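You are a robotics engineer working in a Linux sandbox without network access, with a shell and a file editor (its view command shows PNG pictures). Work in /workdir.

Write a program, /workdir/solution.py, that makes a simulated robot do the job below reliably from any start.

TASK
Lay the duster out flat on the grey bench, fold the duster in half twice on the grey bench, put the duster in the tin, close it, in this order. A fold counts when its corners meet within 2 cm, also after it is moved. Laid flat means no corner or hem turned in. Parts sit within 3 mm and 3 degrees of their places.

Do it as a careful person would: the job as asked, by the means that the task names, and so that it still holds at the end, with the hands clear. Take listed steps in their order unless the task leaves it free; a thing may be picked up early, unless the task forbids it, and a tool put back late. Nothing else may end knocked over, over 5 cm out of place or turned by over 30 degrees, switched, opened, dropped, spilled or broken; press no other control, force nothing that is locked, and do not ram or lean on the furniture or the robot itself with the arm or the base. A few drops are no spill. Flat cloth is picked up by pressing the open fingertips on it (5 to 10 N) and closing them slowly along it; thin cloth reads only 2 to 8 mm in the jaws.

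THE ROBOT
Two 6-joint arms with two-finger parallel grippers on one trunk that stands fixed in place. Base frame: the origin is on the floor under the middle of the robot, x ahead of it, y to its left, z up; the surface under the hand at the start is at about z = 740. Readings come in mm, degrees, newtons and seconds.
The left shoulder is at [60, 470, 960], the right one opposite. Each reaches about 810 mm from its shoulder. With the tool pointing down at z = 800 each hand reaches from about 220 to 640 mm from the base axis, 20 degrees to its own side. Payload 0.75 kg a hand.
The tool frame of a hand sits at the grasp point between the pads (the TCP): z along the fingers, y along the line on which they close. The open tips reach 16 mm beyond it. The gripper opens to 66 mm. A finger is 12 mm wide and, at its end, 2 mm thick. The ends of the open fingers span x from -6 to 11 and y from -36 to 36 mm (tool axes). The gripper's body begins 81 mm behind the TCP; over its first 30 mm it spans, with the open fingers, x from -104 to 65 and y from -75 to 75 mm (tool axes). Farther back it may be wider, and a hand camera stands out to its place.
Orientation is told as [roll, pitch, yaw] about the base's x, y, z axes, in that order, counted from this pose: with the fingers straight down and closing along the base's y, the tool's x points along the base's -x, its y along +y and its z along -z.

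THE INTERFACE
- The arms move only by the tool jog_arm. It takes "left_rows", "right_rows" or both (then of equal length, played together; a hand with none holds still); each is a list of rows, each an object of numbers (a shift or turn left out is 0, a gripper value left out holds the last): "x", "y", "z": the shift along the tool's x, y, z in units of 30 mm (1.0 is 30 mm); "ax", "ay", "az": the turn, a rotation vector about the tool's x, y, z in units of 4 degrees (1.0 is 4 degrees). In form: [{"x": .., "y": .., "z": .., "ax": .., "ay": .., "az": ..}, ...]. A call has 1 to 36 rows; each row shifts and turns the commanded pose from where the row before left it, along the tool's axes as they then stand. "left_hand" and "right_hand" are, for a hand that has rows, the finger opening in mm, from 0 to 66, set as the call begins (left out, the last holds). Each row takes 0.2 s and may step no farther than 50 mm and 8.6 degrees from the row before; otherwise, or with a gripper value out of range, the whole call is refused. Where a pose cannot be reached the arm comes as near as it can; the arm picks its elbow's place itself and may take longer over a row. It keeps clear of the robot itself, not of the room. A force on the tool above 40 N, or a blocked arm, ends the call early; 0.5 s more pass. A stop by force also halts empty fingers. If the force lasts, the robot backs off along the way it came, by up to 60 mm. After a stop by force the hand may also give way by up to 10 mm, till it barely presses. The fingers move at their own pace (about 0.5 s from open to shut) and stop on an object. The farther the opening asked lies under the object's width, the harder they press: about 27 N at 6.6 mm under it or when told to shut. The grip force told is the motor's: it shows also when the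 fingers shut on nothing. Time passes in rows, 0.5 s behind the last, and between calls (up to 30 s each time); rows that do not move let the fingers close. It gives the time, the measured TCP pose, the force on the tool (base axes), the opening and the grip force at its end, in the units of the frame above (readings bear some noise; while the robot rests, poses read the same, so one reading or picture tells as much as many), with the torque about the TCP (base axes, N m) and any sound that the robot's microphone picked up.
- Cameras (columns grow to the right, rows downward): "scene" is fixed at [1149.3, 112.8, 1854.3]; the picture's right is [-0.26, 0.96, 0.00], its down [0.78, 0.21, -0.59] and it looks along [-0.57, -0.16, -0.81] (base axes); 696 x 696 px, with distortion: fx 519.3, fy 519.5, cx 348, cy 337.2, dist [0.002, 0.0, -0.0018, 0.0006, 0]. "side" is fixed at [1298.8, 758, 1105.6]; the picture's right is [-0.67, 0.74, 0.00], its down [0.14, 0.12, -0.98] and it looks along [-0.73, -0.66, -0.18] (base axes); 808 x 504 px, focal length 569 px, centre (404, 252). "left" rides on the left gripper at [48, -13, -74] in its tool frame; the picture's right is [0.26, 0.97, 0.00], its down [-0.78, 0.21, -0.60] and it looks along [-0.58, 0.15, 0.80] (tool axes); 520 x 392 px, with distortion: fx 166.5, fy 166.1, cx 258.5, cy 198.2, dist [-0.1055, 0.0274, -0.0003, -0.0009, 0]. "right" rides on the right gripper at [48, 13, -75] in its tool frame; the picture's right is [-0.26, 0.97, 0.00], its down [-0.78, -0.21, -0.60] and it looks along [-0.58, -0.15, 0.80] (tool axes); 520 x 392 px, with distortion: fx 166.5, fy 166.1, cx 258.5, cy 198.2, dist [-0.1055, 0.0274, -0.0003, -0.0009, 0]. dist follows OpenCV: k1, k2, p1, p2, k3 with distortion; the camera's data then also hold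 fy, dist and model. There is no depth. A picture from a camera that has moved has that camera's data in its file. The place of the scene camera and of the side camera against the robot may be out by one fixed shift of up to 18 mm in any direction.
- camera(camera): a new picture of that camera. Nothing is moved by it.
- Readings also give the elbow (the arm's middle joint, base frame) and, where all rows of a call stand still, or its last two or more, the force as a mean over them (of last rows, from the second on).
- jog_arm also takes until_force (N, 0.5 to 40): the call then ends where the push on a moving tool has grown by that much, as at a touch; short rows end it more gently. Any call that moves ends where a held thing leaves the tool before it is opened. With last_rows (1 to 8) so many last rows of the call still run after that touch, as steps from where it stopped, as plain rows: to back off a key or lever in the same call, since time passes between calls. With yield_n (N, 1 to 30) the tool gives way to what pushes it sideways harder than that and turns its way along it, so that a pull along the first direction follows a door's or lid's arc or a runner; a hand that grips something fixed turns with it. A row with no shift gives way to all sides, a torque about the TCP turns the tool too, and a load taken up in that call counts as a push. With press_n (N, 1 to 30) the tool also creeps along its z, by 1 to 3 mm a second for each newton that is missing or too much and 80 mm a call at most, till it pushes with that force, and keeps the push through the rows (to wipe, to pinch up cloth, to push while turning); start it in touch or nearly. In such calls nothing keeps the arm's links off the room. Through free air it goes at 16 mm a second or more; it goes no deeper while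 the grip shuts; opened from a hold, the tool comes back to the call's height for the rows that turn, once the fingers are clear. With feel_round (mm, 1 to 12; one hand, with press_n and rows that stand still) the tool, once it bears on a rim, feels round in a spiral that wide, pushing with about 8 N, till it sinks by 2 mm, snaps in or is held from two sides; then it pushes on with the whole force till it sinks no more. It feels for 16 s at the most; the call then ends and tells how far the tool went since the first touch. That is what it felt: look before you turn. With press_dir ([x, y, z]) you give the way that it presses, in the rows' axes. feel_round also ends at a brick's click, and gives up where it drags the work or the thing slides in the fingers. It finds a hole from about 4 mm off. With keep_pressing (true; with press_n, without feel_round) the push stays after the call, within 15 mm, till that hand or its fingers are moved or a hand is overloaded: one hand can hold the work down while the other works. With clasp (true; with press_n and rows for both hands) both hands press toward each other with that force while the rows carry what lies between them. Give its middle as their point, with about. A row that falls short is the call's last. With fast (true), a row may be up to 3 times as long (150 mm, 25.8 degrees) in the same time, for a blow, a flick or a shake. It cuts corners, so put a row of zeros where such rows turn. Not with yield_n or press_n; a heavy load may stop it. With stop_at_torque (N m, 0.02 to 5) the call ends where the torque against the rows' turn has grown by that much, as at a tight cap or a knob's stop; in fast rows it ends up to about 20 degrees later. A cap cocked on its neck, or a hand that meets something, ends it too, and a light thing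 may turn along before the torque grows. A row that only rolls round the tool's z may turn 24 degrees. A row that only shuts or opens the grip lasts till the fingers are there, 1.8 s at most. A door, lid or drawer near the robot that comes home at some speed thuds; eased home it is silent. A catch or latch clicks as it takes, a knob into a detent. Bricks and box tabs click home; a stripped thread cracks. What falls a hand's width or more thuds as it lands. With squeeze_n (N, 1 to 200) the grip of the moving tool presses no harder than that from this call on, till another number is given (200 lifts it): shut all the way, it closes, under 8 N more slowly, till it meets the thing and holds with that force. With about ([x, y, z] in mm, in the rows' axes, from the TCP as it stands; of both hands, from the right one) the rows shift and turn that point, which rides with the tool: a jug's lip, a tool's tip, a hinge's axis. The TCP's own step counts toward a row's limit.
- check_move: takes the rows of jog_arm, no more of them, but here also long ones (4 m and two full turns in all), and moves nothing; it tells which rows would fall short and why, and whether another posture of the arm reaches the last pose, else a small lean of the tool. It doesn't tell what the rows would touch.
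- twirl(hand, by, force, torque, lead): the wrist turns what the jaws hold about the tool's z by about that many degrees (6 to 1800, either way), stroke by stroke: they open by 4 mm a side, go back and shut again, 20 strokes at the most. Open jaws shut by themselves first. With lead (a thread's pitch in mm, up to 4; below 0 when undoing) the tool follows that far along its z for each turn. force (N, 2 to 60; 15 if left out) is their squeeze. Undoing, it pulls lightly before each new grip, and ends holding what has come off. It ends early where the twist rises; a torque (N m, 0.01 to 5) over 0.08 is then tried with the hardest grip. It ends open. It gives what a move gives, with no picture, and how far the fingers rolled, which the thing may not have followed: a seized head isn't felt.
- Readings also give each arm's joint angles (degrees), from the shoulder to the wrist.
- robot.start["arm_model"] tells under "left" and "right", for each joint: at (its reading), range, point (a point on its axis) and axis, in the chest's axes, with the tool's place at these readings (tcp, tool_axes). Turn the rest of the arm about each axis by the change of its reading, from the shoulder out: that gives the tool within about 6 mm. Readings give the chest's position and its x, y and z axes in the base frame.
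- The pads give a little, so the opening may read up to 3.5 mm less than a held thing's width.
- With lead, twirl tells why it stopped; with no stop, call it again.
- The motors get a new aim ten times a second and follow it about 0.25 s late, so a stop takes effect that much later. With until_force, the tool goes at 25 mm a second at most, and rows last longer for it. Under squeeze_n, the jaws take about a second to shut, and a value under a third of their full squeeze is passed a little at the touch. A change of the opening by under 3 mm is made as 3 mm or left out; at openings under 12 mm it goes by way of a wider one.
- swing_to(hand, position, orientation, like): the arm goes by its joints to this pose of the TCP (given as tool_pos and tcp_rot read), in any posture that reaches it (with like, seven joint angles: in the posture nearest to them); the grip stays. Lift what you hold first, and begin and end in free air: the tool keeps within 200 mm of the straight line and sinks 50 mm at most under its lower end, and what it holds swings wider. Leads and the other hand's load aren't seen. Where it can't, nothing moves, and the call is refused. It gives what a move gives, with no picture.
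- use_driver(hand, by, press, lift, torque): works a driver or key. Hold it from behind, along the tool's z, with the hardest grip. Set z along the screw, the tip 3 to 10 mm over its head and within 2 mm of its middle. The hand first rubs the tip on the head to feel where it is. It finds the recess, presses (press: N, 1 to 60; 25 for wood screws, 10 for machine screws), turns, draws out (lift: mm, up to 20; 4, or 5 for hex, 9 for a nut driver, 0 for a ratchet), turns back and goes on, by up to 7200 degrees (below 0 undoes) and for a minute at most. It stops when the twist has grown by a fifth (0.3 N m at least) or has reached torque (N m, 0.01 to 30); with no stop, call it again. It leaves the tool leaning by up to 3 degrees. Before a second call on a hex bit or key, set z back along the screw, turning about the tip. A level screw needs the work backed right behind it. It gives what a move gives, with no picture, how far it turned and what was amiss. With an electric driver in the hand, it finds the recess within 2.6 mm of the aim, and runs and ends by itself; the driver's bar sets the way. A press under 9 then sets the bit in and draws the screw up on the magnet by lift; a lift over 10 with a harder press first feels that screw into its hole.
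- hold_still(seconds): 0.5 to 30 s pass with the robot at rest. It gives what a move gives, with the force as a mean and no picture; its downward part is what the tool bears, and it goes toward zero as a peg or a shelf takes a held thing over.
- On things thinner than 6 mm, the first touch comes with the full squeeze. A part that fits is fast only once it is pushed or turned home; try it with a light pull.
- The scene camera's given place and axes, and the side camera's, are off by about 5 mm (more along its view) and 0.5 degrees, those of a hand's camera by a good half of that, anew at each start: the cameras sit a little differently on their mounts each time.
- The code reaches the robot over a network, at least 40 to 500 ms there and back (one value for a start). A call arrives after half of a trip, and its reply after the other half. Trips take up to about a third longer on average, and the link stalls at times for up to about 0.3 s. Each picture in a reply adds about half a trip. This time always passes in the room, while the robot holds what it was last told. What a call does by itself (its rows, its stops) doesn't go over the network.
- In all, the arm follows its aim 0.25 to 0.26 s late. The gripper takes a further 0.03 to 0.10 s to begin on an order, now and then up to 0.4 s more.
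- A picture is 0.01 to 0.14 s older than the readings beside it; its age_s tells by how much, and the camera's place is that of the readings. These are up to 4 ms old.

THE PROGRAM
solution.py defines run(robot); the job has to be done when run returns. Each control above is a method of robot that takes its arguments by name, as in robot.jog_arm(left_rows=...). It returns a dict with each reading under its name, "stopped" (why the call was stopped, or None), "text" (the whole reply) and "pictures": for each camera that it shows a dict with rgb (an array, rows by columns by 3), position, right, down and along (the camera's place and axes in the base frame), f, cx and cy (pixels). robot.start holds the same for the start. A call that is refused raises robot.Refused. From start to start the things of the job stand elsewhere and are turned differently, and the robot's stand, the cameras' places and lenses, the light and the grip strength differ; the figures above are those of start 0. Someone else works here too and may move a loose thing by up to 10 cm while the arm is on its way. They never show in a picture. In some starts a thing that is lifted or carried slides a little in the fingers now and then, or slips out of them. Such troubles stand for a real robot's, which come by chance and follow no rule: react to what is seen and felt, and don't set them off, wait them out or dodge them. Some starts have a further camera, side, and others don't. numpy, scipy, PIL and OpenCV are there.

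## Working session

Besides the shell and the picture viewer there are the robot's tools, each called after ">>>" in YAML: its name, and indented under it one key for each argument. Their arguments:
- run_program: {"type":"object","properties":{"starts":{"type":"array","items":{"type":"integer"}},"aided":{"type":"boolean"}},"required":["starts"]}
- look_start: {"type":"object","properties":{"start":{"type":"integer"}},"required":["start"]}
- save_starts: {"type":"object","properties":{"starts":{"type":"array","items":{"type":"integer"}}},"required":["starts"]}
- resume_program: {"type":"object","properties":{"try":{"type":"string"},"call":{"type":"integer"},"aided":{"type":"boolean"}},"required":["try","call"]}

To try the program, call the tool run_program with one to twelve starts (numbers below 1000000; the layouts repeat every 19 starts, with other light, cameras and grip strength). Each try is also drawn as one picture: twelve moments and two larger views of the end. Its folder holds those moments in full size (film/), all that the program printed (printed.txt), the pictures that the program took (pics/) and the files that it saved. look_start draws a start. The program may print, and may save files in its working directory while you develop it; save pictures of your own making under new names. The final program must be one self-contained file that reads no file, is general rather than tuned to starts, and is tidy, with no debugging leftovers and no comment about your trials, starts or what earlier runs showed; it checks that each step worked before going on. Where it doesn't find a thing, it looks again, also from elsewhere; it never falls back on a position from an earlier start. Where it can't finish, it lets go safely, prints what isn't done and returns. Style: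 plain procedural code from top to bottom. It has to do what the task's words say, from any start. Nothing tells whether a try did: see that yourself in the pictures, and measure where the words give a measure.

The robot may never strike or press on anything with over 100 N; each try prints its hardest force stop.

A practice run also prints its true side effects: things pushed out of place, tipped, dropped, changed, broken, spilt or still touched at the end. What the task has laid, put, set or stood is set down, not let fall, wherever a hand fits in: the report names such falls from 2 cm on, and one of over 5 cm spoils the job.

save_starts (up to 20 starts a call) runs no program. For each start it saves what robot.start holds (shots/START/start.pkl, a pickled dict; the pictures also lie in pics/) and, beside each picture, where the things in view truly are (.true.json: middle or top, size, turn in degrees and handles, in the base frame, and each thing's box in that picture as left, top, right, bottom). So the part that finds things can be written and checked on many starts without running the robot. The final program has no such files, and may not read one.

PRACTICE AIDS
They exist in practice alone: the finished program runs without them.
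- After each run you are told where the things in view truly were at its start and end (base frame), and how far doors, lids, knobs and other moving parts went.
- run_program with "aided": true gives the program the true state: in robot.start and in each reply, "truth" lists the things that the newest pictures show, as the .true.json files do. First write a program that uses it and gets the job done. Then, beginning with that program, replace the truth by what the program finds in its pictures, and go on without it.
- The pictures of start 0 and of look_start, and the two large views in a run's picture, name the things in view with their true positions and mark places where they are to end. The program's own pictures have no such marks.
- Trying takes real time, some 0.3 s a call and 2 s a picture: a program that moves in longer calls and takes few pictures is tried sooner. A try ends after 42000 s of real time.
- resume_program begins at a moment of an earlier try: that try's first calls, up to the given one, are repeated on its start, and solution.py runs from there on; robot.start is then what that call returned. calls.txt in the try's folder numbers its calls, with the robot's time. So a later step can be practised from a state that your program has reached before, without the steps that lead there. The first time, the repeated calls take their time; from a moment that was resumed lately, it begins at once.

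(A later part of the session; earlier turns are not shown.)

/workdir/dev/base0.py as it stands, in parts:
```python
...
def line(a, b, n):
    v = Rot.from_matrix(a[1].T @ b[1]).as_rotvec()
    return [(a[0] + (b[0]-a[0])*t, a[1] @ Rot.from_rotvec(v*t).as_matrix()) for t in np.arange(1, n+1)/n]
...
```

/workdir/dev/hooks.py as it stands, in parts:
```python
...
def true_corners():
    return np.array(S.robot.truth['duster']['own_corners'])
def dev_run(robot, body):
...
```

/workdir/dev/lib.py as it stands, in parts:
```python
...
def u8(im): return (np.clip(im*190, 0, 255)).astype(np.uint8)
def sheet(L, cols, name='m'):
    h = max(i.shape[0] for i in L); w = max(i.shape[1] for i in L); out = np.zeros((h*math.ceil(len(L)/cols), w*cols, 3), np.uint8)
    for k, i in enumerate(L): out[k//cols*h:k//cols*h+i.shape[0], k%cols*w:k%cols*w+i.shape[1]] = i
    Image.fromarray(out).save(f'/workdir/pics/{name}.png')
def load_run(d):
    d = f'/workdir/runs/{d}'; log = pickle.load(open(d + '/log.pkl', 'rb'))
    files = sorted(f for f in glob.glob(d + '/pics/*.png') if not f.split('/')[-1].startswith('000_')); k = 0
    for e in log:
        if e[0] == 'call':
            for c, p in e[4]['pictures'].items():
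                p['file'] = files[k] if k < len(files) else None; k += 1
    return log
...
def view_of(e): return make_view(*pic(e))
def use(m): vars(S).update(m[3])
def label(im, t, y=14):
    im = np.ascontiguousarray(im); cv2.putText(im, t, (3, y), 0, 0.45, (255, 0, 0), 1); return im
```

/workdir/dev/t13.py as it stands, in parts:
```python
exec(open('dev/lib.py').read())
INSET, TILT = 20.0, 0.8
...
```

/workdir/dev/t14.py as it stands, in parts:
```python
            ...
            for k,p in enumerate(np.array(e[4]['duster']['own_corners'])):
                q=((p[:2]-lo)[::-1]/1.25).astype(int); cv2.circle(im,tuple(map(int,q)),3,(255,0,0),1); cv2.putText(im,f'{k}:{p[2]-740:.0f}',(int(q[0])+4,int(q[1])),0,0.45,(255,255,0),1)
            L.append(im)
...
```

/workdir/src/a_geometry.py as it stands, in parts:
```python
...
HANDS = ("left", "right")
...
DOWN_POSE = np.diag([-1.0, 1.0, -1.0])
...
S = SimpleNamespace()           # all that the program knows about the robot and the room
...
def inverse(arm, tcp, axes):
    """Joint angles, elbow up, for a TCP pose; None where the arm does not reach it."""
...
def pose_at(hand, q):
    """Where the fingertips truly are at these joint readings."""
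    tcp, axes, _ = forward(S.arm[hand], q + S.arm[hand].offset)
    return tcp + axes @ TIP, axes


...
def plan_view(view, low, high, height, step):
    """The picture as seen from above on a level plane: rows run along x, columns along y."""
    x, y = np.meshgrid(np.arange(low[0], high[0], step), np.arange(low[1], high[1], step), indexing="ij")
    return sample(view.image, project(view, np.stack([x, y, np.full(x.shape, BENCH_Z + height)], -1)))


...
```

View /workdir/runs/007_start7/film.png

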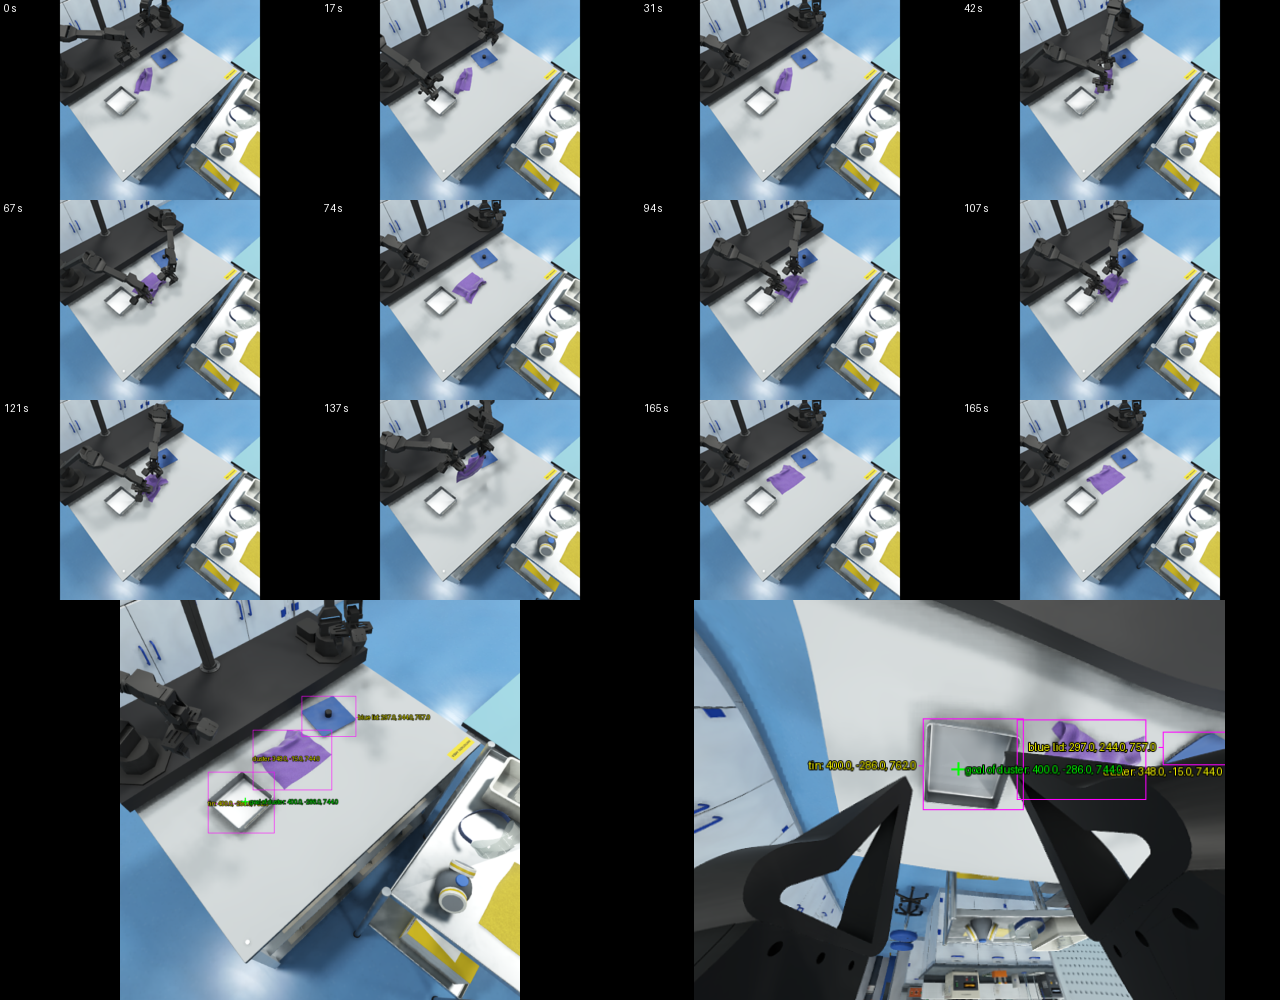

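```bash
cd /workdir; cat > dev/sees.py <<'E'
exec(open('dev/lib.py').read())
L=[]; cols=int(sys.argv[1])
for run in sys.argv[2:]:
    log=load_run(run)
    for e in log:
        if e[0]=='mark' and e[2] in('see',):
            use(e); c=[x for x in log if x[0]=='call' and x[1]<=e[1] and 'scene' in x[4]['pictures']][-1]; v=view_of(c); lo=np.array([190,-230.]); st=1.5
            im=label(u8(plan_view(v,lo,lo+[420,450],1.5,st)),f'{run} {e[1]}')
            if e[4]:
              for k,p in enumerate(np.array(e[4]['duster']['own_corners'])):
                q=((p[:2]-lo)[::-1]/st).astype(int); cv2.circle(im,tuple(map(int,q)),3,(255,0,0),1); cv2.putText(im,f'{k}:{p[2]-740:.0f}',(int(q[0])+4,int(q[1])),0,0.45,(255,255,0),1)
            L.append(im)
    L+= [L[-1]*0]*(-len(L)%cols)
sheet(L,cols)
E
python3 dev/sees.py 4 007_start2 007_start3 007_start6 007_start7 007_start8; cp pics/m.png pics/m1.png
cat > dev/t16.py <<'E'
exec(open('dev/lib.py').read())
L=[]
for st in (2,3,6,7,8,11,13,17):
    log=load_run(f'007_start{st}'); C=[e for e in log if e[0]=='call']; use([e for e in log if e[0]=='mark'][0])
    for i,e in enumerate(C):
        for h in HANDS:
            if e[3].get(h+'_hand')==7:
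                g=lambda x:(x[4][h+'_finger_gap'],x[4][h+'_grip_force'])
                def P(x):
                    ax=Rotation.from_euler("xyz",x[4][h+"_tcp_rot"],degrees=True).as_matrix()@DOWN_POSE
                    return pose_at(h,inverse(S.arm[h],np.array(x[4][h+'_tool_pos']),ax))
                p=P(C[i-1]); ok=g(C[i+1])[0]>1.2
                print(st,e[1],h[0],'OK ' if ok else 'BAD',f'z{p[0][2]-740:.1f} roll{math.degrees(p[1][2,1]):.1f} lean{math.degrees(p[1][2,0]):.0f} F{C[i-1][4].get(h+"_mean force",[0,0,-1])[2]:.0f},{e[4].get(h+"_mean force",[0,0,-1])[2]:.0f} t{e[4]["time"]-C[i-1][4]["time"]:.1f},{C[i+1][4]["time"]-e[4]["time"]:.1f}',g(e),g(C[i+1]),P(e)[0]-p[0])
                c=[x for x in C[:i] if h in x[4]['pictures']][-1]; v=view_of(c); lo=p[0][:2]-70
                im=label(u8(plan_view(v,lo,lo+140,1.5,1.0)),f'{st} {e[1]} {"OK" if ok else "BAD"}')
                for s_ in (-28,28):
                    a=p[0]+s_*p[1][:,1]; f=lambda q:tuple(int(x) for x in (q[:2]-lo)[::-1]/1.0)
                    cv2.line(im,f(a-5*p[1][:,0]),f(a+5*p[1][:,0]),(255,255,0),2)
                L.append(im)
sheet(L,10)
E
python3 dev/t16.py
```

```text
2 29 l OK  z2.1 roll-0.9 lean-0 F9,10 t1.7,6.5 (5.9, 0.6) (1.8, 24.7) [ 1.   1.  -0.4]
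2 29 r BAD z-1.9 roll0.1 lean-1 F4,8 t1.7,6.5 (6.4, 0.0) (0.0, 13.0) [2.6 1.7 0.6]
2 35 r OK  z-2.3 roll-0.5 lean-0 F6,10 t2.1,2.2 (14.5, 17.1) (3.5, 6.5) [0.4 3.7 0.2]
2 58 l OK  z2.1 roll0.8 lean-1 F7,8 t1.5,6.7 (7.7, 3.0) (2.0, 18.5) [ 1.5 -2.3 -0.1]
2 58 r BAD z-1.7 roll0.9 lean-0 F9,9 t1.5,6.7 (6.6, 1.9) (0.0, 11.4) [ 0.2  0.7 -0.1]
2 64 r OK  z-1.7 roll1.1 lean-0 F10,8 t1.7,1.9 (6.8, 0.0) (1.8, 20.4) [ 1.1  2.  -0. ]
3 29 l BAD z5.2 roll0.3 lean-33 F6,-1 t1.9,1.8 (6.1, 0.1) (0.0, 18.1) [ 0.7 -2.2  0.2]
3 29 r OK  z2.5 roll0.6 lean-24 F9,-1 t1.9,1.8 (7.2, 0.1) (1.9, 25.1) [ 4.3 -0.9  0.2]
3 35 l OK  z5.1 roll-0.2 lean-33 F7,9 t2.7,1.8 (6.8, 0.1) (2.1, 29.1) [ 1.8 -1.6 -0.1]
3 61 l BAD z2.1 roll-1.0 lean0 F10,9 t2.0,6.4 (7.0, 1.2) (0.0, 12.6) [-0.5 -0.7 -0.6]
3 61 r OK  z-1.3 roll-0.5 lean0 F9,9 t2.0,6.4 (7.0, 0.1) (1.9, 26.2) [-1.2  3.1 -0.2]
3 68 l BAD z2.1 roll-1.0 lean0 F9,9 t1.3,6.5 (7.0, 2.0) (0.0, 12.8) [ 0.3 -0.7 -0.6]
3 81 l BAD z2.4 roll-1.2 lean0 F8,8 t2.2,1.8 (6.1, 0.1) (0.0, 18.8) [ 3.  -2.6 -0.8]
3 81 r OK  z-1.0 roll-0.9 lean0 F8,9 t2.2,1.8 (7.0, 1.8) (2.1, 26.9) [ 1.1  3.4 -0.4]
3 87 l OK  z1.0 roll-1.2 lean0 F10,10 t1.4,1.9 (5.2, 5.4) (1.9, 27.1) [ 1.9 -2.2  0.5]
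6 29 l OK  z4.3 roll-0.1 lean-25 F6,9 t2.1,7.1 (7.0, 2.2) (2.0, 26.5) [-2.7 -3.8 -0. ]
6 29 r OK  z-0.9 roll-0.2 lean0 F8,10 t2.1,7.1 (7.8, 13.4) (1.7, 33.1) [0.9 1.8 0.2]
6 58 l OK  z6.2 roll0.1 lean-32 F8,11 t1.8,6.4 (6.4, 0.0) (1.8, 30.2) [ 2.2 -1.1  0.4]
6 58 r BAD z-1.3 roll0.7 lean-1 F9,12 t1.8,6.4 (7.1, 0.1) (0.0, 12.6) [ 4.5 -5.7 -0.4]
6 64 r BAD z-1.3 roll0.8 lean-1 F8,-1 t1.9,6.5 (7.6, 0.1) (0.0, 0.1) [ 3.4 -1.2  0.2]
6 78 l BAD z2.7 roll-1.8 lean1 F7,9 t5.8,6.5 (7.4, 0.3) (0.0, 10.7) [-2.2 -4.  -0.8]
6 78 r BAD z-0.7 roll-0.8 lean-0 F9,9 t5.8,6.5 (6.2, 0.0) (0.0, 18.6) [ 0.2  3.3 -0.3]
6 84 l BAD z2.6 roll-1.5 lean1 F8,8 t5.7,6.5 (5.7, 0.0) (0.0, 19.8) [-0.3 -4.4 -0.6]
6 84 r BAD z-0.7 roll-1.3 lean-0 F8,9 t5.7,6.5 (7.1, 0.1) (0.0, 11.1) [ 0.7  2.9 -0.3]
7 29 l OK  z0.2 roll-0.7 lean-0 F10,-1 t1.5,2.0 (7.0, 0.0) (1.9, 18.6) [ 0.8 -1.3 -0. ]
7 29 r OK  z-0.9 roll-0.3 lean0 F6,-1 t1.5,2.0 (5.5, 2.1) (2.6, 20.7) [2.4 0.8 2. ]
7 53 l OK  z0.2 roll1.3 lean-2 F6,-1 t1.6,6.6 (7.4, 0.1) (2.2, 7.7) [ 0.3 -3.8 -0.4]
7 53 r BAD z-0.3 roll1.7 lean0 F6,-1 t1.6,6.6 (6.3, 0.0) (0.0, 12.3) [-0.3  3.  -0.4]
7 60 r BAD z-0.7 roll1.3 lean-0 F9,9 t2.7,2.2 (5.9, 0.0) (0.0, 13.8) [ 1.   2.8 -0.4]
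7 74 l OK  z-0.1 roll1.1 lean-1 F6,-1 t1.4,6.6 (7.0, 0.1) (2.2, 19.1) [ 1.4 -2.7 -0.1]
7 74 r OK  z1.0 roll2.6 lean12 F5,-1 t1.4,6.6 (8.1, 4.8) (2.2, 18.9) [ 0.6  1.9 -0.6]
8 28 l OK  z0.8 roll0.0 lean12 F6,-1 t2.0,1.9 (6.5, 0.0) (1.9, 28.2) [ 0.4 -3.5  0.2]
8 28 r OK  z3.7 roll0.9 lean-24 F8,-1 t2.0,1.9 (4.7, 2.0) (2.2, 30.2) [5.3 2.2 0.7]
8 54 l BAD z0.5 roll-1.0 lean0 F9,11 t1.9,6.5 (6.5, 0.6) (0.0, 15.7) [-2.2 -2.8 -0.3]
8 54 r OK  z0.8 roll-0.9 lean0 F10,10 t1.9,6.5 (7.1, 0.1) (2.2, 26.6) [-0.1  1.8 -0.2]
8 61 l BAD z0.8 roll-1.8 lean0 F8,8 t1.3,6.5 (6.8, 0.6) (0.0, 14.1) [ 1.4 -1.6 -0.8]
8 75 l OK  z0.6 roll-1.6 lean1 F5,9 t1.5,2.2 (13.6, 20.7) (2.5, 11.9) [ 1.1 -1.8 -0.7]
8 75 r OK  z1.3 roll-1.2 lean-1 F8,8 t1.5,2.2 (7.4, 1.8) (1.9, 22.8) [-0.3  2.2 -0.5]
11 29 l OK  z1.2 roll0.2 lean1 F6,10 t2.5,7.0 (6.3, 0.1) (1.8, 30.3) [ 1.5 -2.8  0. ]
11 29 r OK  z1.3 roll0.2 lean-0 F7,10 t2.5,7.0 (7.3, 7.3) (1.8, 33.3) [-0.2  1.3  0.2]
11 54 l BAD z1.5 roll-1.6 lean0 F8,9 t5.9,6.5 (7.3, 0.5) (0.0, 9.3) [ 2.8 -1.9 -0.5]
11 54 r BAD z1.8 roll-1.6 lean-1 F5,9 t5.9,6.5 (7.0, 0.6) (0.0, 13.3) [-0.3  4.2 -0.6]
11 60 l OK  z0.3 roll-1.3 lean0 F9,9 t2.1,7.0 (7.7, 5.5) (2.1, 27.7) [ 1.4 -1.8  0.1]
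11 60 r BAD z1.5 roll-1.0 lean-0 F8,10 t2.1,7.0 (7.3, 0.4) (0.0, 9.9) [-3.8  4.9 -0.5]
11 74 l OK  z5.2 roll1.7 lean-33 F7,10 t3.6,7.0 (8.0, 5.6) (1.8, 24.6) [ 1.5 -3.  -0.1]
11 74 r OK  z4.1 roll-1.4 lean-24 F7,9 t3.6,7.0 (6.3, 0.0) (2.1, 31.2) [ 2.8  0.6 -0.7]
13 29 l OK  z1.6 roll-0.2 lean1 F6,8 t2.5,6.5 (7.1, 0.1) (2.2, 20.8) [ 2.3 -4.1 -0.1]
13 29 r OK  z0.6 roll-0.7 lean-0 F10,11 t2.5,6.5 (7.8, 4.4) (1.9, 19.3) [ 0.7  0.7 -0.5]
13 51 l BAD z1.0 roll-1.6 lean0 F7,9 t1.7,6.5 (7.4, 1.0) (0.0, 9.1) [ 0.9 -1.2 -0.8]
13 51 r BAD z-0.2 roll-0.9 lean0 F9,9 t1.7,6.5 (7.4, 1.4) (0.0, 9.2) [-1.9  1.9 -0.4]
13 57 l OK  z-0.6 roll-1.1 lean0 F9,10 t1.9,7.0 (8.1, 5.5) (1.9, 21.9) [ 2.8 -1.5  0.6]
13 57 r BAD z-0.2 roll-1.0 lean-1 F8,9 t1.9,7.0 (7.1, 1.0) (0.0, 10.4) [-5.   4.9 -0.4]
13 71 l BAD z1.2 roll-1.8 lean0 F5,8 t1.9,1.9 (7.1, 0.1) (0.0, 21.1) [ 2.4 -2.3 -0.6]
13 71 r OK  z-0.5 roll-0.6 lean-0 F9,8 t1.9,1.9 (7.1, 0.1) (1.9, 20.8) [3.6 0.7 0.3]
13 77 l BAD z0.7 roll-0.9 lean0 F9,7 t1.8,2.1 (6.2, 0.1) (0.0, 20.0) [ 1.1 -2.  -0.5]
17 29 l OK  z4.2 roll-0.0 lean-24 F5,9 t2.2,2.4 (6.2, 0.8) (2.2, 20.6) [ 1.5 -3.4 -0.1]
17 29 r OK  z-1.1 roll-0.2 lean0 F7,10 t2.2,2.4 (9.4, 6.8) (2.4, 21.0) [1.5 1.4 0. ]
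17 56 l BAD z1.6 roll-1.1 lean0 F10,-1 t2.0,1.8 (6.8, 0.9) (0.0, 16.1) [ 0.9  0.1 -0.4]
17 56 r OK  z-1.0 roll-0.2 lean-1 F6,-1 t2.0,1.8 (6.2, 0.1) (1.7, 20.6) [-1.   3.6 -0.1]
17 63 l BAD z1.9 roll-1.2 lean-0 F9,8 t1.4,6.4 (7.0, 0.9) (0.0, 8.9) [ 0.1 -0.1 -0.5]
17 77 l OK  z2.3 roll-2.2 lean0 F6,10 t2.2,1.8 (7.4, 1.7) (2.0, 14.6) [ 3.6 -2.7 -0.9]
17 77 r OK  z-0.6 roll-1.6 lean-1 F5,9 t2.2,1.8 (7.0, 1.7) (2.2, 17.9) [ 2.7  3.1 -0.5]
```

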